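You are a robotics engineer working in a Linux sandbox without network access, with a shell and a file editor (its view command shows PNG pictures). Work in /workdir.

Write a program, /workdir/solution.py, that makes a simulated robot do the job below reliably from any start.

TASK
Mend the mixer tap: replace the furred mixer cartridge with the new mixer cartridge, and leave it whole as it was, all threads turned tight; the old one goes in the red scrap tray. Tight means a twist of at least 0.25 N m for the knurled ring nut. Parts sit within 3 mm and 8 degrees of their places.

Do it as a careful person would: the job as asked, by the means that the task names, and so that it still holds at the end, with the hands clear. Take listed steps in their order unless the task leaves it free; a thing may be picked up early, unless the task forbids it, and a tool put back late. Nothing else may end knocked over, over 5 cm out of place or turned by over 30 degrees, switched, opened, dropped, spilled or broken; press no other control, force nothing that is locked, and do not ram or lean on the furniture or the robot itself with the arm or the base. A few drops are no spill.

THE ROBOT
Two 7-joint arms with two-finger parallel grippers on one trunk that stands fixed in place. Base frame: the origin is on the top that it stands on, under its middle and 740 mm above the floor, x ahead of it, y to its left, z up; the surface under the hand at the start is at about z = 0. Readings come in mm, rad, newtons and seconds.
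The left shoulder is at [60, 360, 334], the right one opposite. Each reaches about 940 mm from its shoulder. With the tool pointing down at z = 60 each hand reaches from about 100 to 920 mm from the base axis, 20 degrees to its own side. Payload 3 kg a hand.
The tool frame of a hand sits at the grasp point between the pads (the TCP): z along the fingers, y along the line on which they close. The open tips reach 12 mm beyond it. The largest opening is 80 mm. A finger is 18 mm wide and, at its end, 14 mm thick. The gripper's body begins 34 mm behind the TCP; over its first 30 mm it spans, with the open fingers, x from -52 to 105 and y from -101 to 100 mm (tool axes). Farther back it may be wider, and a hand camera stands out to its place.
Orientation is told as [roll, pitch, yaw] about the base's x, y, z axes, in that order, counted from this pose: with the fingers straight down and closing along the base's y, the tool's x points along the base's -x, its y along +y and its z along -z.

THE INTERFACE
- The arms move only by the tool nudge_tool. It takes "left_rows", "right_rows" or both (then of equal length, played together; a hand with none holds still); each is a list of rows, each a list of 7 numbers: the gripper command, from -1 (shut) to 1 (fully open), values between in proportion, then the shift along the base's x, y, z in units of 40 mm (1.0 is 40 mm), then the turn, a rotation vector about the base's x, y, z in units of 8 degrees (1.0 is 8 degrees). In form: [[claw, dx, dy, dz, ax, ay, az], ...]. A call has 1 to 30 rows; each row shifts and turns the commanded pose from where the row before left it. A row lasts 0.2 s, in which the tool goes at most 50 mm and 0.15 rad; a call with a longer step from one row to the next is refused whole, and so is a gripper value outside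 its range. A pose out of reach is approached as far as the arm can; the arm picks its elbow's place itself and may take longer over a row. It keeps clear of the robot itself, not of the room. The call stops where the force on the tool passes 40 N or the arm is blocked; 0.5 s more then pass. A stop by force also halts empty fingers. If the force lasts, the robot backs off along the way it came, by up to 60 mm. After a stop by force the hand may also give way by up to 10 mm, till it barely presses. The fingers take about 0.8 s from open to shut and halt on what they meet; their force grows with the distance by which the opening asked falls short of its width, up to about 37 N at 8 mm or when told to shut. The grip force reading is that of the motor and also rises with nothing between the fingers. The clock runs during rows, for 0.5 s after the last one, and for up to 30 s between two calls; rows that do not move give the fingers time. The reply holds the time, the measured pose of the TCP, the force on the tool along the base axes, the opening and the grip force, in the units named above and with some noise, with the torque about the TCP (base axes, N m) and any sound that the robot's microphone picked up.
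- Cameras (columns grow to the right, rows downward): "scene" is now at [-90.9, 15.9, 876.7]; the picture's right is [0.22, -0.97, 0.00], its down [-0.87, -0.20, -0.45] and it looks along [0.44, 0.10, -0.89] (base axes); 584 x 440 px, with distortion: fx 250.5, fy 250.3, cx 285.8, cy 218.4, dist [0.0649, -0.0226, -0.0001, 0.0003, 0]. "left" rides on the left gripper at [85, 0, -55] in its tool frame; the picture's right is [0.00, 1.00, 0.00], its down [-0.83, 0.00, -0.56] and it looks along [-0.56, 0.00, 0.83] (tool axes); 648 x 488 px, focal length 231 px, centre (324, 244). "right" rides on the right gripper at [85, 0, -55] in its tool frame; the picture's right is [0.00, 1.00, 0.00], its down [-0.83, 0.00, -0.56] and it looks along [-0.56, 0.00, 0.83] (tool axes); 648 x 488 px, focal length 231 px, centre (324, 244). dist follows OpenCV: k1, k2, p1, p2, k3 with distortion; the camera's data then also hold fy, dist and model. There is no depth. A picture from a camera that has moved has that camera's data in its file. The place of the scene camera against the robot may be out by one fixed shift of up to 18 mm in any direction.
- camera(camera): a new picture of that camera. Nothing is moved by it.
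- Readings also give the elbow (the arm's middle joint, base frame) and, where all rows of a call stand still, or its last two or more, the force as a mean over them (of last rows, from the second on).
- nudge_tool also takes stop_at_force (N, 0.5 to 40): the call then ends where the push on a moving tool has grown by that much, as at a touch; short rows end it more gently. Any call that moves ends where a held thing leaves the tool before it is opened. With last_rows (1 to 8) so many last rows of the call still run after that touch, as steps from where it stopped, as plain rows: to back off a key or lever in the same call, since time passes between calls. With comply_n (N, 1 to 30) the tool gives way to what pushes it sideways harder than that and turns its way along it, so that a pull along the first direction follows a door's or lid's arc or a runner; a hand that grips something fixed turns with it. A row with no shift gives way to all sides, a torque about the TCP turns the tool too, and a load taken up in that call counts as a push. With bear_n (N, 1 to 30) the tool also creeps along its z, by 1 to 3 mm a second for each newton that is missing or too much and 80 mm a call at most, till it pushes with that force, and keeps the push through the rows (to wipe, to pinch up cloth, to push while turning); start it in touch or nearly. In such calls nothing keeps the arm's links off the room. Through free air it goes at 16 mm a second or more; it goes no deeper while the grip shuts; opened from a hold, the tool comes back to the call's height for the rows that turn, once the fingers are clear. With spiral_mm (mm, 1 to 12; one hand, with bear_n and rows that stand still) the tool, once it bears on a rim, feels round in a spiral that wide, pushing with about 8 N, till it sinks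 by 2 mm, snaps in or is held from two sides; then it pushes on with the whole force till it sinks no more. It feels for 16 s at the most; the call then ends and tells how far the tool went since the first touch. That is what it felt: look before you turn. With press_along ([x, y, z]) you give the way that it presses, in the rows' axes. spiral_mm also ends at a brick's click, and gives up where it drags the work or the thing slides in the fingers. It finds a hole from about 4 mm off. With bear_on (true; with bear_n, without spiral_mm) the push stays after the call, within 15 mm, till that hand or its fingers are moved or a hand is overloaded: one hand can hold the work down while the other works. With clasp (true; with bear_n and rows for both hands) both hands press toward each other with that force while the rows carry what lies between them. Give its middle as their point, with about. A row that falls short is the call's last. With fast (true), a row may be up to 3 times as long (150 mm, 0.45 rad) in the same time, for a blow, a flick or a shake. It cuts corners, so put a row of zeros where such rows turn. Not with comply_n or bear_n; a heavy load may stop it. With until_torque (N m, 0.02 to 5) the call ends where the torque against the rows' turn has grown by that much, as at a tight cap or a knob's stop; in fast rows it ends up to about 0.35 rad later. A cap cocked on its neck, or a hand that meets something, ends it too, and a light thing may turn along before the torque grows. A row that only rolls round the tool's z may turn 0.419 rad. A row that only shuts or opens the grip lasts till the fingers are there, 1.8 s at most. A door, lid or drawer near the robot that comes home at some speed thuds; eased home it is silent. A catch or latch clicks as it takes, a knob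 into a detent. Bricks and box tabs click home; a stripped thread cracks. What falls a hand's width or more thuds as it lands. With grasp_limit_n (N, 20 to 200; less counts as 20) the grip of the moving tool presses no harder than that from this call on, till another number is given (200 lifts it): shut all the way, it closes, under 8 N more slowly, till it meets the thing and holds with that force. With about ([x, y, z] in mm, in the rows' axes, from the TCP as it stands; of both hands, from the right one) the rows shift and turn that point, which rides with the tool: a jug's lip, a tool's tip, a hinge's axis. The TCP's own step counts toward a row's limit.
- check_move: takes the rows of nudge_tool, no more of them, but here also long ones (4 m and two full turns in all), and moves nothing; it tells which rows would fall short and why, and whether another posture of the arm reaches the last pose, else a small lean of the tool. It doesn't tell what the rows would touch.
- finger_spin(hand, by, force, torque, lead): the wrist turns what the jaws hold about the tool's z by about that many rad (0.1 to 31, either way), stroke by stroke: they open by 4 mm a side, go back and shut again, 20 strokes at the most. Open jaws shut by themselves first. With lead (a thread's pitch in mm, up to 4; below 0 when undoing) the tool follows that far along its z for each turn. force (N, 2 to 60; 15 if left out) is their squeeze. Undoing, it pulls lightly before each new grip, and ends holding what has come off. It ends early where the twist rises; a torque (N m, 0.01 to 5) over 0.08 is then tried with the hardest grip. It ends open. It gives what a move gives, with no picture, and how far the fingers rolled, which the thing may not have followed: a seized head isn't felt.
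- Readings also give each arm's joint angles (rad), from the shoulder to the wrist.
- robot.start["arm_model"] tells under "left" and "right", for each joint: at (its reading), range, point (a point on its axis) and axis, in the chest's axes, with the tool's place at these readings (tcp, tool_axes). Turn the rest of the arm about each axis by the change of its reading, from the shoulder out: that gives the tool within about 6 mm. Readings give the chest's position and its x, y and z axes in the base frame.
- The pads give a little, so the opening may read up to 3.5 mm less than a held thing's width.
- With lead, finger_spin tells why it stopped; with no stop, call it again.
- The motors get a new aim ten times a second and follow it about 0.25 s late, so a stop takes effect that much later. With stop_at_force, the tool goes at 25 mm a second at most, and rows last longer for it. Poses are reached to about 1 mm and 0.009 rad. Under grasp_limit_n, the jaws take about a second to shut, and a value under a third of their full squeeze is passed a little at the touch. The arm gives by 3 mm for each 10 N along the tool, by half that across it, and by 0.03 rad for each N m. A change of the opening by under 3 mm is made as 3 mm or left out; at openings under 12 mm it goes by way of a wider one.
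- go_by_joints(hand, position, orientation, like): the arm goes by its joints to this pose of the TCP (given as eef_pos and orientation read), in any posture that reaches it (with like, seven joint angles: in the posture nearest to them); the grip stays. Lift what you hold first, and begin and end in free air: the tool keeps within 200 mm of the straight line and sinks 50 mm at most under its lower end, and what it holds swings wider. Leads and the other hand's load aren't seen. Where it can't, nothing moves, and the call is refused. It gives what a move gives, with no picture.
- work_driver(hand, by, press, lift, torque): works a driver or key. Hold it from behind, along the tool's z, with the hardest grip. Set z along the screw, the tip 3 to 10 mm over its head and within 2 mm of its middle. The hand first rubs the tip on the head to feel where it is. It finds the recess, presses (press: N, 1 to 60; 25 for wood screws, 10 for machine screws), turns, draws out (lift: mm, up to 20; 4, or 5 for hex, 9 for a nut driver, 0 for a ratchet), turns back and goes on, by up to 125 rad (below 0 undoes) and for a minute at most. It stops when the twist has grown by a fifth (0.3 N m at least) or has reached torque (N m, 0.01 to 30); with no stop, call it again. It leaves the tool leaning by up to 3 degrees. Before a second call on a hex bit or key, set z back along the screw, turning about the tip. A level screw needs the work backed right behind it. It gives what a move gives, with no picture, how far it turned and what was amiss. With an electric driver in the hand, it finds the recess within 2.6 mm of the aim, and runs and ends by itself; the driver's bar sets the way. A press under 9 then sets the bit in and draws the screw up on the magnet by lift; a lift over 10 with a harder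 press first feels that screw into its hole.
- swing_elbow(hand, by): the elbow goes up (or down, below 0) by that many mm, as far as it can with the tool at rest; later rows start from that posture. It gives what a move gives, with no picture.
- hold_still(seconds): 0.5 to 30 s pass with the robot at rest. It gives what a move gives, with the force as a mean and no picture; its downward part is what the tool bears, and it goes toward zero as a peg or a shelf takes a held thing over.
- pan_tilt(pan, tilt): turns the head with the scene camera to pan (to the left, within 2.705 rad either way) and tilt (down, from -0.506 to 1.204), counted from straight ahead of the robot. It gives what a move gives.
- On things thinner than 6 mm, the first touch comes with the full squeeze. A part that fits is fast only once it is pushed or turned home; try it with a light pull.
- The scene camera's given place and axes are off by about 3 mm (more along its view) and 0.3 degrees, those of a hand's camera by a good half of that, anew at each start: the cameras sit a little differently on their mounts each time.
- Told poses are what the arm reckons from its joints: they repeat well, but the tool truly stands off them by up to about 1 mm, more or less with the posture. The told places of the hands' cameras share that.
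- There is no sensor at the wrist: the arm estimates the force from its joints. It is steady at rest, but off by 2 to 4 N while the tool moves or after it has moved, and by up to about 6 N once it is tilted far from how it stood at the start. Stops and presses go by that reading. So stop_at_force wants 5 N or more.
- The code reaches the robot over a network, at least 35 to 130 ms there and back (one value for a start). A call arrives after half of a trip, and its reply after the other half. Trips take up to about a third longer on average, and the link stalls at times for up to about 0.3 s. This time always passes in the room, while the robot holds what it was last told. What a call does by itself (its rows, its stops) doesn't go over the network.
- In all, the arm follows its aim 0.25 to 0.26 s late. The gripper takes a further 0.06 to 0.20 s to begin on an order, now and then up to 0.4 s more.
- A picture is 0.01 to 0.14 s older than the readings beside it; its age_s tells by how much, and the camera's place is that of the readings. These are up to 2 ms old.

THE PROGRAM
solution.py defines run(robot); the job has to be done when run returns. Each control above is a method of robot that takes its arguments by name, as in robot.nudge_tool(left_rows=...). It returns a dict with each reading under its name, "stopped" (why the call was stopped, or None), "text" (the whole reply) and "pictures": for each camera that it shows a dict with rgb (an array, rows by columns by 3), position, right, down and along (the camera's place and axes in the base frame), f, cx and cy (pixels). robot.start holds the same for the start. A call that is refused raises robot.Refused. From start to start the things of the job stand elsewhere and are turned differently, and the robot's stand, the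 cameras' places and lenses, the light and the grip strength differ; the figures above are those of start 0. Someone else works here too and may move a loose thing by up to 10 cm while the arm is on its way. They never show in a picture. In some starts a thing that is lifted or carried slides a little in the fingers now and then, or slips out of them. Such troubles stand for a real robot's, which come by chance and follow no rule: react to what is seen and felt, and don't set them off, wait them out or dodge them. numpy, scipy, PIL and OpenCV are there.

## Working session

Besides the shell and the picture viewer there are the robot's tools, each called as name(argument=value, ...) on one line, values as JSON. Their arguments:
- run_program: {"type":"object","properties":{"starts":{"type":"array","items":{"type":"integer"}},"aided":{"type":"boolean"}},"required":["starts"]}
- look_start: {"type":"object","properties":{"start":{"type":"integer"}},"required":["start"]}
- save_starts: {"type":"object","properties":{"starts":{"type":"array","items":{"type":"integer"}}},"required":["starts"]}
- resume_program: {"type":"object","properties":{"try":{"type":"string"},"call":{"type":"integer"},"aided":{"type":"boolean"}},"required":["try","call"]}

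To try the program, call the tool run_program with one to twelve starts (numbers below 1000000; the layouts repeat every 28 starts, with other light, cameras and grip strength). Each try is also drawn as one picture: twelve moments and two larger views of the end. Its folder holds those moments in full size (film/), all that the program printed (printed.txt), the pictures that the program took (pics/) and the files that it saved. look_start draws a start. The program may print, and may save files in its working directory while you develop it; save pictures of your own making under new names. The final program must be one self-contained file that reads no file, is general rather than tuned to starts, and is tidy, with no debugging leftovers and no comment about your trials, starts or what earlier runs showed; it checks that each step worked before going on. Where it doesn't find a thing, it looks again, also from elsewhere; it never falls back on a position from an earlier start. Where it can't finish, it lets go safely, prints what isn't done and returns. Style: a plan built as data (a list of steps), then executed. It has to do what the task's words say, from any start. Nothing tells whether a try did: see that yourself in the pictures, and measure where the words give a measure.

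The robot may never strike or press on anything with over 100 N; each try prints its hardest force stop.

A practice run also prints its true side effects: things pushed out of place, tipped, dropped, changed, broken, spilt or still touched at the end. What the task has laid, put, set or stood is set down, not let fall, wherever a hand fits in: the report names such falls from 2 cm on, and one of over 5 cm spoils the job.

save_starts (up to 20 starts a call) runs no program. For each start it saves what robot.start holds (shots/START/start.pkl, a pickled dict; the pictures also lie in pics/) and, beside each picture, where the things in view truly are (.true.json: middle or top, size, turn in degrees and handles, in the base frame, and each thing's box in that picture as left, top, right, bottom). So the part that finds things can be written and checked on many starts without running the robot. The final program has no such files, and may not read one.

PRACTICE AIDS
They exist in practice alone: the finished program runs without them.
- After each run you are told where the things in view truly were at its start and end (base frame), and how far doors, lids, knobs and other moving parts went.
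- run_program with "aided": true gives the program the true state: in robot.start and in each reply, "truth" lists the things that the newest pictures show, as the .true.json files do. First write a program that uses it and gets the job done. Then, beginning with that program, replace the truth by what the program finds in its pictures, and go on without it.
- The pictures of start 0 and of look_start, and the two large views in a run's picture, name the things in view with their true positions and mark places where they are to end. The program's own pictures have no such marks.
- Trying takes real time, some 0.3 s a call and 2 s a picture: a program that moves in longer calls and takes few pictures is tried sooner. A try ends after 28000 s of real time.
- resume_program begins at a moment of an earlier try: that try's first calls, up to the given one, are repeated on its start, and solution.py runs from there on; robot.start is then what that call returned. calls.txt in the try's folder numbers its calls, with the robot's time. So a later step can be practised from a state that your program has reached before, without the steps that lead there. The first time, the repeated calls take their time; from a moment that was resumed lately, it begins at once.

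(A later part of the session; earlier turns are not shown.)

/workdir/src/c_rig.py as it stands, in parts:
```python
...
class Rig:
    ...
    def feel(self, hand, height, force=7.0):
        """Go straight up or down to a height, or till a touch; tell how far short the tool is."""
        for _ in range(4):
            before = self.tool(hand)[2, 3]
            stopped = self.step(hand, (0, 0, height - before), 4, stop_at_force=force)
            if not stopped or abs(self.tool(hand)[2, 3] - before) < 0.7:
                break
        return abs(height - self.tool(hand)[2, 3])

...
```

run_program(starts=[28,29,35,37,39,41,42,46,47,49,54,55])

```text
start 28: the program ran to its end; ended at 848 s after 541 calls; force stops 0; side effects: none; picture: runs/039_start28/film.png
truly, at the start (base frame, mm): mixer tap middle [133.0, 153.0, 53.0], turned -75.0 degrees; new mixer cartridge middle [210.0, 414.0, 44.0], turned -89.0 degrees; tap lever middle [133.0, 153.0, 150.0], turned -75.0 degrees; chrome shroud middle [160.0, 160.0, 109.0], turned -75.0 degrees; red scrap tray top [223.0, -54.0, 4.0], turned -92.0 degrees; leaflet middle [451.0, 178.0, 133.0], turned -85.0 degrees; grey spares tray middle [211.0, 414.0, 6.0], turned -89.0 degrees
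truly, at the end (base frame, mm): mixer tap middle [134.0, 153.0, 53.0], turned -75.0 degrees; new mixer cartridge middle [159.0, 160.0, 114.0], turned -71.0 degrees; tap lever middle [134.0, 151.0, 150.0], turned -71.0 degrees; chrome shroud middle [160.0, 160.0, 109.0], turned -75.0 degrees; furred mixer cartridge middle [222.0, -52.0, 44.0], turned -136.0 degrees; red scrap tray top [223.0, -54.0, 4.0], turned -92.0 degrees
The tap is mended.

start 29: the program ran to its end; ended at 919 s after 615 calls; force stops 0; side effects: none; picture: runs/039_start29/film.png
truly, at the start (base frame, mm): mixer tap middle [94.0, 178.0, 53.0], turned -118.0 degrees; tap lever middle [94.0, 179.0, 150.0], turned -118.0 degrees; chrome shroud middle [119.0, 166.0, 109.0], turned -118.0 degrees; red scrap tray top [226.0, -54.0, 4.0], turned -87.0 degrees; leaflet middle [458.0, 183.0, 133.0], turned -80.0 degrees; grey spares tray middle [221.0, 407.0, 6.0], turned -80.0 degrees
truly, at the end (base frame, mm): mixer tap middle [95.0, 178.0, 53.0], turned -118.0 degrees; tap lever middle [94.0, 178.0, 150.0], turned -118.0 degrees; chrome shroud middle [119.0, 165.0, 109.0], turned -118.0 degrees; furred mixer cartridge middle [226.0, -52.0, 44.0], turned -132.0 degrees; red scrap tray top [226.0, -53.0, 4.0], turned -87.0 degrees
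Trying to measure the tap: the tap is not to be seen.
Trying to measure the tap: the tap is not to be seen.
Trying to measure the tap: the tap is not to be seen.
Trying to measure the tap: the tap is not to be seen.
Trying to measure the tap: the tap is not to be seen.
Trying to measure the tap: the tap could not be measured.
The tap is mended.

start 35: the program ran to its end; ended at 839 s after 571 calls; force stops 0; side effects: none; picture: runs/039_start35/film.png
truly, at the start (base frame, mm): mixer tap middle [120.0, 180.0, 53.0], turned -88.0 degrees; new mixer cartridge middle [256.0, 405.0, 44.0], turned -79.0 degrees; tap lever middle [119.0, 180.0, 150.0], turned -88.0 degrees; chrome shroud middle [147.0, 181.0, 109.0], turned -88.0 degrees; red scrap tray top [202.0, -49.0, 4.0], turned -61.0 degrees; leaflet middle [477.0, 200.0, 133.0], turned -96.0 degrees
truly, at the end (base frame, mm): mixer tap middle [120.0, 180.0, 53.0], turned -88.0 degrees; new mixer cartridge middle [146.0, 180.0, 114.0], turned -87.0 degrees; tap lever middle [120.0, 177.0, 151.0], turned -83.0 degrees; chrome shroud middle [147.0, 181.0, 109.0], turned -88.0 degrees; furred mixer cartridge middle [201.0, -52.0, 44.0], turned -62.0 degrees; red scrap tray top [202.0, -49.0, 4.0], turned -61.0 degrees
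The tap is mended.

start 37: the program ran to its end; ended at 882 s after 553 calls; force stops 0; side effects: none; picture: runs/039_start37/film.png
truly, at the start (base frame, mm): mixer tap middle [202.0, 72.0, 53.0], turned -109.0 degrees; new mixer cartridge middle [259.0, 291.0, 44.0], turned -79.0 degrees; tap lever middle [201.0, 73.0, 150.0], turned -109.0 degrees; chrome shroud middle [228.0, 64.0, 109.0], turned -109.0 degrees; red scrap tray top [268.0, -136.0, 4.0], turned -94.0 degrees; leaflet middle [467.0, 129.0, 133.0], turned -93.0 degrees; grey spares tray middle [261.0, 291.0, 6.0], turned -79.0 degrees
truly, at the end (base frame, mm): mixer tap middle [202.0, 72.0, 53.0], turned -109.0 degrees; tap lever middle [201.0, 73.0, 150.0], turned -109.0 degrees; chrome shroud middle [228.0, 63.0, 109.0], turned -109.0 degrees; furred mixer cartridge middle [269.0, -135.0, 44.0], turned -139.0 degrees; red scrap tray top [268.0, -136.0, 4.0], turned -94.0 degrees
Trying to measure the tap: the tap is not to be seen.
The tap is mended.

start 39: the program ran to its end; ended at 943 s after 580 calls; force stops 0; side effects: none; picture: runs/039_start39/film.png
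truly, at the start (base frame, mm): mixer tap middle [188.0, -117.0, 53.0], turned 26.0 degrees; new mixer cartridge middle [-111.0, -175.0, 44.0], turned 45.0 degrees; tap lever middle [189.0, -118.0, 150.0], turned 26.0 degrees; chrome shroud middle [176.0, -93.0, 109.0], turned 26.0 degrees; red scrap tray top [233.0, 126.0, 4.0], turned 57.0 degrees
truly, at the end (base frame, mm): mixer tap middle [188.0, -117.0, 53.0], turned 26.0 degrees; tap lever middle [188.0, -118.0, 150.0], turned 26.0 degrees; chrome shroud middle [176.0, -92.0, 109.0], turned 25.0 degrees; furred mixer cartridge middle [233.0, 124.0, 44.0], turned 12.0 degrees; red scrap tray top [233.0, 126.0, 4.0], turned 57.0 degrees
The tap is mended.

start 41: the program ran to its end; ended at 810 s after 511 calls; force stops 0; side effects: none; picture: runs/039_start41/film.png
truly, at the start (base frame, mm): mixer tap middle [204.0, 89.0, 53.0], turned -80.0 degrees; new mixer cartridge middle [234.0, 318.0, 44.0], turned -110.0 degrees; tap lever middle [203.0, 89.0, 150.0], turned -80.0 degrees; chrome shroud middle [231.0, 94.0, 109.0], turned -80.0 degrees; red scrap tray top [248.0, -119.0, 4.0], turned -100.0 degrees; leaflet middle [470.0, 184.0, 133.0], turned -92.0 degrees; grey spares tray middle [236.0, 318.0, 6.0], turned -110.0 degrees; red scrap tray middle [248.0, -119.0, 15.0], turned -100.0 degrees
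truly, at the end (base frame, mm): mixer tap middle [204.0, 89.0, 53.0], turned -80.0 degrees; tap lever middle [203.0, 90.0, 150.0], turned -81.0 degrees; chrome shroud middle [231.0, 94.0, 109.0], turned -80.0 degrees; furred mixer cartridge middle [248.0, -118.0, 44.0], turned 170.0 degrees; red scrap tray top [248.0, -119.0, 4.0], turned -100.0 degrees
The tap is mended.

start 42: the program ran to its end; ended at 1102 s after 641 calls; force stops 0; side effects: none; picture: runs/039_start42/film.png
truly, at the start (base frame, mm): mixer tap middle [160.0, 153.0, 53.0], turned -107.0 degrees; tap lever middle [159.0, 153.0, 150.0], turned -107.0 degrees; chrome shroud middle [186.0, 145.0, 109.0], turned -107.0 degrees; red scrap tray top [280.0, -52.0, 4.0], turned -90.0 degrees; leaflet middle [461.0, 269.0, 133.0], turned -87.0 degrees; grey spares tray middle [251.0, 414.0, 6.0], turned -103.0 degrees; red scrap tray middle [280.0, -52.0, 15.0], turned -90.0 degrees
truly, at the end (base frame, mm): mixer tap middle [161.0, 152.0, 53.0], turned -108.0 degrees; new mixer cartridge middle [186.0, 145.0, 114.0], turned -108.0 degrees; stop ring middle [188.0, 144.0, 132.0], turned -108.0 degrees; tap lever middle [161.0, 153.0, 150.0], turned -108.0 degrees; knurled ring nut middle [187.0, 144.0, 108.0], turned -51.0 degrees; chrome shroud middle [187.0, 144.0, 109.0], turned -109.0 degrees; furred mixer cartridge middle [278.0, -51.0, 44.0], turned -135.0 degrees; red scrap tray top [280.0, -52.0, 4.0], turned -90.0 degrees
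Trying to put the new cartridge in: the new cartridge has left the fingers.
The tap is mended.

start 46: the program ran to its end; ended at 1015 s after 629 calls; force stops 0; side effects: none; picture: runs/039_start46/film.png
truly, at the start (base frame, mm): mixer tap middle [92.0, -144.0, 53.0], turned 52.0 degrees; new mixer cartridge middle [-117.0, -177.0, 44.0], turned 33.0 degrees; tap lever middle [93.0, -145.0, 150.0], turned 52.0 degrees; chrome shroud middle [71.0, -127.0, 109.0], turned 52.0 degrees; red scrap tray top [230.0, 84.0, 4.0], turned 21.0 degrees
truly, at the end (base frame, mm): mixer tap middle [92.0, -144.0, 53.0], turned 52.0 degrees; tap lever middle [93.0, -144.0, 150.0], turned 54.0 degrees; chrome shroud middle [71.0, -127.0, 109.0], turned 52.0 degrees; furred mixer cartridge middle [227.0, 87.0, 44.0], turned -159.0 degrees; red scrap tray top [230.0, 84.0, 4.0], turned 21.0 degrees
The tap is mended.

start 47: the program ran to its end; ended at 778 s after 504 calls; force stops 0; side effects: none; picture: runs/039_start47/film.png
truly, at the start (base frame, mm): mixer tap middle [152.0, 168.0, 53.0], turned -52.0 degrees; new mixer cartridge middle [216.0, 416.0, 44.0], turned -118.0 degrees; tap lever middle [151.0, 168.0, 150.0], turned -52.0 degrees; chrome shroud middle [174.0, 185.0, 109.0], turned -52.0 degrees; red scrap tray top [235.0, -45.0, 4.0], turned -106.0 degrees; leaflet middle [486.0, 171.0, 133.0], turned -99.0 degrees; grey spares tray middle [218.0, 416.0, 6.0], turned -118.0 degrees; red scrap tray middle [235.0, -45.0, 15.0], turned -106.0 degrees
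truly, at the end (base frame, mm): mixer tap middle [152.0, 168.0, 53.0], turned -52.0 degrees; new mixer cartridge middle [173.0, 184.0, 114.0], turned -52.0 degrees; tap lever middle [152.0, 168.0, 150.0], turned -52.0 degrees; chrome shroud middle [174.0, 185.0, 109.0], turned -53.0 degrees; furred mixer cartridge middle [235.0, -45.0, 44.0], turned -61.0 degrees; red scrap tray top [235.0, -45.0, 4.0], turned -106.0 degrees
The tap is mended.

start 49: the program ran to its end; ended at 826 s after 543 calls; force stops 0; side effects: none; picture: runs/039_start49/film.png
truly, at the start (base frame, mm): mixer tap middle [204.0, 185.0, 53.0], turned -115.0 degrees; new mixer cartridge middle [257.0, 396.0, 44.0], turned -98.0 degrees; tap lever middle [203.0, 185.0, 150.0], turned -115.0 degrees; chrome shroud middle [229.0, 173.0, 109.0], turned -115.0 degrees; red scrap tray top [237.0, -58.0, 4.0], turned -59.0 degrees; leaflet middle [462.0, 311.0, 133.0], turned -96.0 degrees; red scrap tray middle [237.0, -58.0, 15.0], turned -59.0 degrees
truly, at the end (base frame, mm): mixer tap middle [204.0, 184.0, 53.0], turned -115.0 degrees; new mixer cartridge middle [227.0, 173.0, 114.0], turned -115.0 degrees; tap lever middle [203.0, 184.0, 150.0], turned -115.0 degrees; chrome shroud middle [229.0, 173.0, 109.0], turned -115.0 degrees; furred mixer cartridge middle [236.0, -58.0, 44.0], turned -104.0 degrees; red scrap tray top [237.0, -58.0, 4.0], turned -59.0 degrees
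The tap is mended.

start 54: the program ran to its end; ended at 983 s after 579 calls; force stops 0; side effects: none; picture: runs/039_start54/film.png
truly, at the start (base frame, mm): mixer tap middle [120.0, 181.0, 53.0], turned -94.0 degrees; new mixer cartridge middle [245.0, 405.0, 44.0], turned -91.0 degrees; tap lever middle [119.0, 181.0, 150.0], turned -94.0 degrees; chrome shroud middle [147.0, 180.0, 109.0], turned -94.0 degrees; red scrap tray top [206.0, -28.0, 4.0], turned -63.0 degrees; leaflet middle [460.0, 231.0, 133.0], turned -77.0 degrees; grey spares tray middle [246.0, 405.0, 6.0], turned -91.0 degrees
truly, at the end (base frame, mm): mixer tap middle [120.0, 181.0, 53.0], turned -94.0 degrees; stop ring middle [147.0, 180.0, 132.0], turned -5.0 degrees; tap lever middle [120.0, 182.0, 150.0], turned -95.0 degrees; chrome shroud middle [148.0, 180.0, 109.0], turned -89.0 degrees; furred mixer cartridge middle [206.0, -29.0, 44.0], turned -63.0 degrees; red scrap tray top [206.0, -28.0, 4.0], turned -63.0 degrees
Trying to take the stop ring off: the ring has left the fingers.
The tap is mended.

start 55: the program ran to its end; ended at 880 s after 572 calls; force stops 0; side effects: none; picture: runs/039_start55/film.png
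truly, at the start (base frame, mm): mixer tap middle [208.0, 108.0, 53.0], turned -108.0 degrees; new mixer cartridge middle [213.0, 312.0, 44.0], turned -98.0 degrees; tap lever middle [208.0, 108.0, 150.0], turned -108.0 degrees; chrome shroud middle [234.0, 99.0, 109.0], turned -108.0 degrees; red scrap tray top [231.0, -135.0, 4.0], turned -115.0 degrees; leaflet middle [445.0, 109.0, 133.0], turned -88.0 degrees; red scrap tray middle [231.0, -135.0, 15.0], turned -115.0 degrees; grey spares tray middle [215.0, 312.0, 6.0], turned -98.0 degrees
truly, at the end (base frame, mm): mixer tap middle [208.0, 107.0, 53.0], turned -108.0 degrees; tap lever middle [208.0, 108.0, 150.0], turned -110.0 degrees; chrome shroud middle [234.0, 99.0, 109.0], turned -108.0 degrees; furred mixer cartridge middle [230.0, -133.0, 44.0], turned -115.0 degrees; red scrap tray top [231.0, -135.0, 4.0], turned -115.0 degrees
The tap is mended.
```

```bash
cd /workdir; F='s/r\[[ 0.-]*\]//; s/STOP stopped in row \([0-9]*\).*/STOP row\1/; s/nudge //; s/stop_at_force/saf/'; echo 35; sed -n '/===== put the lever on/,$p' runs/039_start35/log.txt | grep -v "      fit" | sed "$F" | tr -s ' ' | cut -c1-170 | sed -n '/>> put_on/,$p' | head -40;  sed -n '/===== put the lever on/,$p' runs/039_start35/log.txt | tail -9 | cut -c1-120; echo 28; sed -n '/===== put the new cartridge in/,/===== put the ring nut/p' runs/039_start28/log.txt | grep -v "      fit" | sed "$F" | tr -s ' ' | cut -c1-170 | sed -n '/>> put_on/,$p' | tail -32
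```

```text
35
>> put_on lever
#538 r g0 d[-68.59 -11.35 128. ] r[ 0. 0. -29.77] n8 -> t796.7 p[215.6 191. 214.7] o[ 0.29 -0.11 -169.6 ] F[-2.9 -0.6 -2.5] M0.03 w47.5 
#539 r g0 d[-68.59 -11.35 0. ] r[ 0. 0. -29.77] n4 -> t798.0 p[148. 180.3 215.4] o[ 0. -0.4 160.83] F[-0.8 -2.1 -1.9] M0.0 w47.5 
 get_to True right side 160 lean 0 merit 32 at [147.2 180.1 132.0 h-179.6 t0.0] 0.2s
#541 PIC right 
 sight_held in hand [ 0.24 0.13 15.43] 2.4s
 search [145.0 188.4 0.0 h-177.8 t0.0] s0.89
 sight [147.3 180.6 0.0 h-178.5 t0.0] moved 0.5 0.4s
 sight_stem STEM 0.1s
#542 r g0 d[ 0. 0. -40.97] n11 saf=9 -> t803.8 p[148.3 180.7 174.6] o[ 0. -0.34 160.43] F[-0.9 1.3 1.4] M0.52 w47.5 
#543 PIC right 
 sight_held in hand [ 0.92 0.21 15.12] 2.4s
 sight [147.2 180.5 0.0 h-178.5 t0.0] moved 0.1 0.1s
#544 r g0 d[-1.77 0.19 -0.29] r[-0.25 0.17 4.48] n1 -> t807.1 p[146.3 180.5 175. ] o[ 0.29 -0.17 165.01] F[-0.3 0.2 -0.3] M0.11 w47.5 
#545 r g0 d[ 0.14 0.31 -0.53] r[-0.07 0.21 -0.07] n1 -> t807.9 p[146.3 181.3 174.2] o[ 0.29 -0.17 165.01] F[-0.4 -0.3 0.4] M0.05 w47.5 
#546 r g0 d[ 0.14 -0.17 -0.05] r[-0.07 0.21 -0.07] n1 -> t808.6 p[146.6 181.2 173.8] o[ 0.52 -0.69 164.9 ] F[-1.1 -0.7 -1. ] M0.0 w47.5 
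#547 r g0 d[ 0. 0. -29.68] n8 saf=7.0 -> t810.1 p[147.4 180.7 164.6] o[ 0.4 -0.63 164.9 ] F[ 0. -0.9 1. ] M0.11 w47.5 STOP row5
#548 r g0 d[ 0. 0. -20.48] n6 saf=7.0 -> t811.2 p[147.1 181.1 164.8] o[ 0.4 -0.63 165.01] F[-1.8 -0.5 1.9] M0.09 w47.5 STOP row2
#549 r g0 d[-0.18 -0.05 -1.02] n1 -> t811.9 p[147.1 181.1 164.7] o[ 0.4 -0.63 164.9 ] F[ 0.2 -0.3 1.7] M0.09 w47.5 
#550 r g0 d[ 0.02 -0.03 -1.06] n1 -> t812.6 p[147.1 181.1 164.7] o[ 0.4 -0.63 164.9 ] F[ 0.1 -2.2 6. ] M0.07 w47.5 
#551 r g0 d[ 0.01 -0.22 -0.6 ] n1 -> t813.4 p[147.1 181.1 164.7] o[ 0.4 -0.46 164.9 ] F[ 0.2 -2.1 5.9] M0.06 w47.5 
#552 r g0 d[ 0.02 -0.21 -0.6 ] n1 -> t814.2 p[147.3 180.8 164.5] o[ 0.23 -0.57 164.9 ] F[ 0.4 -0.4 6.4] M0.03 w47.5 
#553 r g0 d[ 0.04 -0.04 -0.6 ] n1 -> t814.9 p[147.4 180.7 164.4] o[ 0.23 -0.57 164.9 ] F[ 0.7 -0.5 6.3] M0.02 w47.5 
#554 r g0 d[ 0.07 -0.05 -0.6 ] n1 -> t815.6 p[147.6 180.6 164.2] o[ 0.23 -0.52 164.9 ] F[ 0.3 -1. 8.5] M0.02 w47.5 
#555 r g0 d[0. 0. 0.] r[0. 0. 2.] n1 -> t816.4 p[147.9 180.6 160.1] o[ 0.52 -0.17 166.9 ] F[ 0.9 0.8 -0.2] M0.09 w47.5 
#556 r g0 d[ 0. 0. -15.98] n4 saf=7.0 -> t817.9 p[148. 180.5 149.3] o[ 0.4 -0.17 166.9 ] F[0.2 1.6 2.1] M0.21 w47.5 STOP row4
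#557 r g0 d[ 0. 0. -5.18] n2 saf=7.0 -> t819.1 p[148. 180.5 149.3] o[ 0.4 -0.17 166.9 ] F[0. 0.9 2.7] M0.26 w47.5 STOP row2
#558 r g0 d[ 0. 0.09 -1.46] n1 -> t819.8 p[148. 180.5 149.3] o[ 0.4 -0.17 166.9 ] F[2. 0.5 4.4] M0.25 w47.5 
#559 r g0 d[ 0.2 0.05 -1.12] n1 -> t820.6 p[148. 180.5 149.3] o[ 0.29 -0.23 166.9 ] F[-0.2 -0.7 6.7] M0.25 w47.5 
#560 r g0 d[-0.02 -0.07 -0.66] n1 -> t821.3 p[148. 180.5 149.2] o[ 0.29 -0.23 166.9 ] F[-0.4 -1.8 9.1] M0.25 w47.5 
#561 r g0 d[-0.04 -0.18 -0.6 ] n1 -> t822.1 p[148. 180.5 149.2] o[ 0.29 -0.23 166.9 ] F[-0.4 -1.8 9. ] M0.26 w47.5 
#562 r g0 d[-0.04 -0.18 -0.6 ] n1 -> t822.9 p[148. 180.5 149.2] o[ 0.29 -0.23 166.9 ] F[-0.6 -3. 11.4] M0.24 w47.5 
#563 r g72 d[0. 0. 0.] n1 -> t824.9 p[148. 180.4 149.2] o[ 0.29 -0.23 166.9 ] F[-3.5 1.8 1.9] M0.28 w71.6 
>> sits lever
#564 r g72 d[ 0. 0. 40.8] n3 -> t826.0 p[147. 179.8 186.2] o[ 0.4 -0.69 166.9 ] F[-0.1 -2.4 0.6] M-0.04 w71.6 
#565 PIC right 
 sight [147.2 180.3 0.0 h-178.5 t0.0] moved 0.2 0.1s
#566 r g72 d[ 0. 0. 28.8] n2 -> t827.6 p[146.8 179.5 213.9] o[ 0.4 -0.69 166.9 ] F[-2.2 0.5 0.5] M-0.01 w71.6 
===== take the hands away
#567 go_by l -> t830.3 p[-51.7 664.6 779.7] o[ 0.11 0.23 64. ] F[0.1 1.3 1.6] M0.0 w79.9 q[-1.88 -0.2 -0.03 1. -0.01 2.34 -0.8 ] 
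      fit [147.2 180.3 138.0 h-175.5 t0.0] -> [148.1 180.2 138.7 h-173.7 t0.0] q0.25 
      fit [147.2 180.3 144.0 h-175.5 t0.0] -> [147.9 180.2 144.4 h-173.7 t0.0] q0.18 
#566 nudge r g72 d[ 0.   0.  28.8] r[0. 0. 0.] n2  -> t827.6 p[146.8 179.5 213.9] o[  0.4   -0.69 166.9 ] F[-2.2  0.5  0
===== take the hands away
#567 go_by l  -> t830.3 p[-51.7 664.6 779.7] o[ 0.11  0.23 64.  ] F[0.1 1.3 1.6] M0.0 w79.9 q[-1.88 -0.2  -0.03  1.   -0
#568 go_by r  -> t832.3 p[496.4  14.8 340.1] o[  0.29  -0.52 118.32] F[-1.2  0.6  2.1] M0.04 w71.6 q[ 0.67  0.08  0.04  
#569 go_by r  -> t835.0 p[ 543.4 -583.4  557.4] o[ 0.4  -0.29 39.3 ] F[-2.1  0.   1.3] M0.16 w71.6 q[-0.39 -0.04 -0.04  
#570 go_by r  -> t836.6 p[ 351.2 -743.2  642.8] o[0.   0.   5.39] F[-1.  -0.3  0.7] M0.11 w71.6 q[-0.85 -0.1  -0.06  1.3
#571 go_by r  -> t838.9 p[ -50.9 -664.5  779.6] o[  0.    -0.11 -64.23] F[-0.7 -0.7 -0.1] M0.15 w71.6 q[-1.82 -0.2  -0.0
28
>> put_on new cartridge
#241 r g0 d[ 0. 0. 87.1] n5 -> t414.0 p[213.2 413.3 215.8] o[ -0.29 -30.19 164.44] F[ 0.8 -0.2 -0.6] M-0.08 w23.0 
#242 r g0 d[ -52.74 -252.3 0. ] r[ 0.05 -0.01 15.77] n13 -> t417.2 p[160.3 160.9 215.1] o[ -0.29 -30.02 179.91] F[0.6 1.1 0.1] M0.09 w23.0 
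 get_to True right side 165 lean 30 merit 27 at [160.4 160.8 75.0 h-164.9 t0.0] 0.3s
#244 PIC right 
 sight_held in hand [26.84 0.26 47.56] 0.7s
 search [159.9 167.3 0.0 h-164.2 t0.0] s0.84
 sight [161.7 160.7 0.0 h-165.0 t0.0] moved 1.2 0.5s
#245 r g0 d[ 2.08 -0.08 0. ] r[-0. 0.1 0.13] n1 -> t419.5 p[162.3 161.2 216.3] o[ -0.29 -29.85 180.02] F[-0.1 0.5 0. ] M0.0 w23.0 
#246 r g0 d[ 0. 0. -51.7] n13 saf=9 -> t422.7 p[161.7 160.9 163.8] o[ -0.17 -30.02 -179.62] F[0.7 0.2 0.1] M0.18 w23.0 
#247 PIC right 
 sight_held in hand [27.32 0.51 47.7 ] 0.6s
 sight [161.1 160.3 0.0 h-165.0 t0.0] moved 0.7 0.1s
#248 r g0 d[-0.12 -0.18 0.7 ] r[ 0.06 0.1 -0.16] n1 -> t424.3 p[161.6 160.9 164.9] o[ -0.29 -30.02 179.91] F[1.3 0.2 0. ] M0.07 w23.0 
#249 r g0 d[ 0. 0. -37.93] n10 saf=7.0 -> t427.1 p[162. 160.7 129.9] o[ -0.29 -30.02 179.91] F[ 0.8 -0.7 2. ] M0.03 w23.0 STOP row10
#250 r g0 d[ 0. 0. -2.93] n1 saf=7.0 -> t428.2 p[162. 160.7 129.9] o[ -0.23 -30.02 179.91] F[ 0.5 -0.9 2. ] M0.03 w23.0 STOP row1
#251 r g0 d[ 0.05 -0.09 -0.8 ] n1 -> t429.0 p[162.1 160.7 129.8] o[ -0.17 -30.08 179.97] F[ 0.1 -1.6 4.4] M0.04 w23.0 
#252 r g0 d[ 0.01 -0.16 -0.6 ] n1 -> t429.8 p[162.1 160.7 129.8] o[ -0.29 -30.08 179.97] F[ 0. -1.4 4.2] M0.04 w23.0 
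#253 r g0 d[ 0. -0.14 -0.6 ] n1 -> t430.6 p[162.1 160.5 129.8] o[ -0.52 -30.08 -179.91] F[-0.3 0.5 6.3] M0.02 w23.0 
#254 r g48 d[0. 0. 0.] n1 -> t432.2 p[162.2 160.5 129.8] o[ -0.4 -30.08 -179.91] F[ 0.7 -0.4 1.2] M0.03 w47.9 
>> sits new cartridge
#255 r g48 d[ 0. 0. 60.2] n4 -> t433.6 p[161.7 160.7 188. ] o[ -0.52 -30.02 -180.02] F[1.3 0.5 0. ] M-0.27 w47.9 
#256 PIC right 
 sight [161.9 160.7 0.0 h-165.1 t0.0] moved 0.9 0.1s
#257 r g48 d[ 0. 0. 27.] n2 -> t435.4 p[161.5 160. 215.3] o[ -0.52 -30.02 -179.91] F[ 0.2 -0.2 -0.1] M-0.22 w47.9 
===== put the ring nut on
```

```bash
cd /workdir; sed -n '1,/===== take the lever/p' runs/039_start29/log.txt | grep -v "go_by\|nudge" | cut -c1-150 | head -70; sed -n '1,/===== take the lever/p' runs/039_start37/log.txt | grep -v "go_by\|nudge" | cut -c1-150 | head -22
```

```text
===== find the things on the table
#7 pan_t r  -> t15.2 p[ -50.7 -664.6  779.9] o[ -0.11  -0.11 -64.  ] F[-0.4 -0.8  1. ] M0.0 w79.9  
#8 PIC scene 
      search [92.0 110.8 0.0 h-106.5 t0.0] s0.73
      search [232.0 -54.0 0.0 h7.3 t0.0] s1.00
      search [226.2 403.8 4.0 h0.0 t0.0] s0.94
      search [467.5 185.0 0.0 h-170.0 t0.0] s0.98
===== measure the tap
    get_to True right side 160 lean 0 merit 11 at [92.0 110.8 0.0 h-106.5 t0.0] 0.2s
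#14 PIC right 
      search [102.0 154.0 0.0 h-117.2 t0.0] s0.74
      fit [92.0 110.8 0.0 h-106.5 t0.0] -> [80.4 115.1 0.0 h-117.9 t0.0] q0.17 
      fit [102.0 154.0 0.0 h-117.2 t0.0] -> [101.1 154.1 0.0 h-118.1 t0.0] q0.30 
FAILED Failure('the tap is not to be seen') ['measure_tap:1856', 'hover:1396', 'sight:1229']
>> recover tap
#19 pan_t r  -> t37.6 p[ -50.1 -663.9  779.7] o[  0.    -0.11 -64.  ] F[-0.9 -0.1  0.3] M-0.07 w79.9  
#20 PIC scene 
      search [99.0 110.8 0.0 h-101.6 t0.0] s0.73
===== measure the tap
    get_to True right side 0 lean 0 merit 11 at [99.0 110.8 0.0 h-101.6 t0.0] 0.2s
#27 PIC right 
      search [77.5 113.8 0.0 h-118.9 t0.0] s0.77
      fit [99.0 110.8 0.0 h-101.6 t0.0] -> [84.9 125.5 0.0 h-118.2 t0.0] q0.36 
      fit [77.5 113.8 0.0 h-118.9 t0.0] -> [84.8 125.2 0.0 h-118.3 t0.0] q0.38 
    sight [84.9 125.5 0.0 h-118.2 t0.0] moved 20.3  0.7s
    get_to True right side 20 lean 0 merit 15 at [84.9 125.5 0.0 h-118.2 t0.0] 0.0s
#30 PIC right 
      search [75.7 116.2 0.0 h-119.2 t0.0] s0.78
      fit [84.9 125.5 0.0 h-118.2 t0.0] -> [83.6 123.1 0.0 h-118.3 t0.0] q0.34 
      fit [75.7 116.2 0.0 h-119.2 t0.0] -> [83.5 122.9 0.0 h-118.3 t0.0] q0.35 
FAILED Failure('the tap is not to be seen') ['measure_tap:1856', 'hover:1396', 'sight:1229']
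>> recover tap
#35 pan_t r  -> t59.5 p[ -50.8 -664.7  780.1] o[  0.   0. -64.] F[-0.9  0.  -0.6] M0.0 w79.9  
#36 PIC scene 
      search [92.0 110.8 0.0 h-106.5 t0.0] s0.74
===== measure the tap
    get_to True right side 140 lean 0 merit 11 at [92.0 110.8 0.0 h-106.5 t0.0] 0.1s
#43 PIC right 
      search [145.8 215.2 0.0 h-141.7 t0.0] s0.70
      fit [92.0 110.8 0.0 h-106.5 t0.0] -> [82.8 120.2 0.0 h-118.0 t0.0] q0.15 
      fit [145.8 215.2 0.0 h-141.7 t0.0] -> [135.7 219.7 0.0 h-118.0 t0.0] q0.31 
FAILED Failure('the tap is not to be seen') ['measure_tap:1856', 'hover:1396', 'sight:1229']
>> recover tap
#48 pan_t r  -> t79.0 p[ -49.6 -665.1  779.4] o[  0.     0.11 -64.29] F[-0.2  0.1  0.6] M0.15 w79.9  
#49 PIC scene 
      search [92.0 110.8 0.0 h-106.5 t0.0] s0.74
===== measure the tap
    get_to True right side 180 lean 0 merit 11 at [92.0 110.8 0.0 h-106.5 t0.0] 0.3s
#56 PIC right 
      search [133.5 231.0 0.0 h-104.2 t0.0] s0.67
      fit [92.0 110.8 0.0 h-106.5 t0.0] -> [81.3 115.4 0.0 h-116.4 t0.0] q0.05 
      fit [133.5 231.0 0.0 h-104.2 t0.0] -> [140.6 227.2 0.0 h-117.9 t0.0] q0.35 
FAILED Failure('the tap is not to be seen') ['measure_tap:1856', 'hover:1396', 'sight:1229']
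>> recover tap
#61 pan_t r  -> t99.0 p[ -51.3 -664.9  780.1] o[  0.     0.   -64.11] F[-0.5  0.8  0.2] M0.12 w79.9  
#62 PIC scene 
      search [92.0 110.8 0.0 h-106.5 t0.0] s0.73
===== measure the tap
    get_to True right side -160 lean 0 merit 10 at [92.0 110.8 0.0 h-106.5 t0.0] 0.2s
#69 PIC right 
      search [84.5 194.2 0.0 h-55.2 t0.0] s0.70
      fit [92.0 110.8 0.0 h-106.5 t0.0] -> [92.0 110.8 0.0 h-106.5 t0.0] q0.00 
      fit [84.5 194.2 0.0 h-55.2 t0.0] -> [88.8 188.0 0.0 h-46.3 t0.0] q0.05 
FAILED Failure('the tap is not to be seen') ['measure_tap:1856', 'hover:1396', 'sight:1229']
>> recover tap
#75 pan_t r  -> t119.8 p[ -51.2 -664.6  780. ] o[  0.    -0.23 -64.29] F[-0.5  0.1  1.3] M0.07 w79.9  
#76 PIC scene 
      search [92.0 110.8 0.0 h-106.5 t0.0] s0.73
===== measure the tap
    get_to True right side 0 lean 0 merit 9 at [92.0 110.8 0.0 h-106.5 t0.0] 0.3s
===== find the things on the table
#7 pan_t r  -> t15.5 p[ -51.3 -664.9  780. ] o[ -0.11   0.   -64.  ] F[-0.5 -0.6 -0.2] M0.17 w80.1  
#8 PIC scene 
      search [235.5 79.2 0.0 h169.4 t0.0] s0.80
      search [258.0 -124.0 0.0 h1.9 t0.0] s1.00
      search [256.2 288.8 4.0 h0.0 t0.0] s0.79
      search [465.0 140.0 0.0 h176.6 t0.0] s0.93
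===== measure the tap
    get_to True right side 40 lean 0 merit 29 at [235.5 79.2 0.0 h169.4 t0.0] 0.1s
#14 PIC right 
      search [340.0 -12.2 0.0 h-142.5 t0.0] s0.67
      fit [235.5 79.2 0.0 h169.4 t0.0] -> [238.0 58.3 0.0 h161.9 t0.0] q0.26 
      fit [340.0 -12.2 0.0 h-142.5 t0.0] -> [338.8 -10.4 0.0 h-139.4 t0.0] q0.08 
FAILED Failure('the tap is not to be seen') ['measure_tap:1856', 'hover:1396', 'sight:1229']
>> recover tap
#19 pan_t r  -> t40.6 p[ -49.8 -663.9  779.9] o[  0.    -0.11 -64.11] F[ 0.2 -0.3 -0.1] M0.08 w80.1  
#20 PIC scene 
      search [228.5 75.8 0.0 h161.3 t0.0] s0.81
===== measure the tap
    get_to True right side 0 lean 0 merit 29 at [228.5 75.8 0.0 h161.3 t0.0] 0.1s
#26 PIC right 
      search [222.8 63.0 0.0 h155.5 t0.0] s0.99
```

```bash
cd /workdir; ls; wc -l src/*; ls runs | tail -30
```

```text
__pycache__
build.sh
data
dev
m0.png
m1.png
pics
runs
shots
solution.py
src
start0
summ.py
  368 src/a_geometry.py
  187 src/b1_things.py
  231 src/b2_vision.py
  317 src/c_rig.py
  202 src/d_bench.py
  309 src/e_fitter.py
  203 src/f_rescue.py
  229 src/g_job.py
 2046 total
035_start18
035_start22
035_start3
035_start4
036_start10
036_start12
036_start16
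036_start17
036_start2
036_start20
036_start22
036_start3
036_start4
036_start5
036_start6
036_start8
037_start10
038_start10
039_start28
039_start29
039_start35
039_start37
039_start39
039_start41
039_start42
039_start46
039_start47
039_start49
039_start54
039_start55
```

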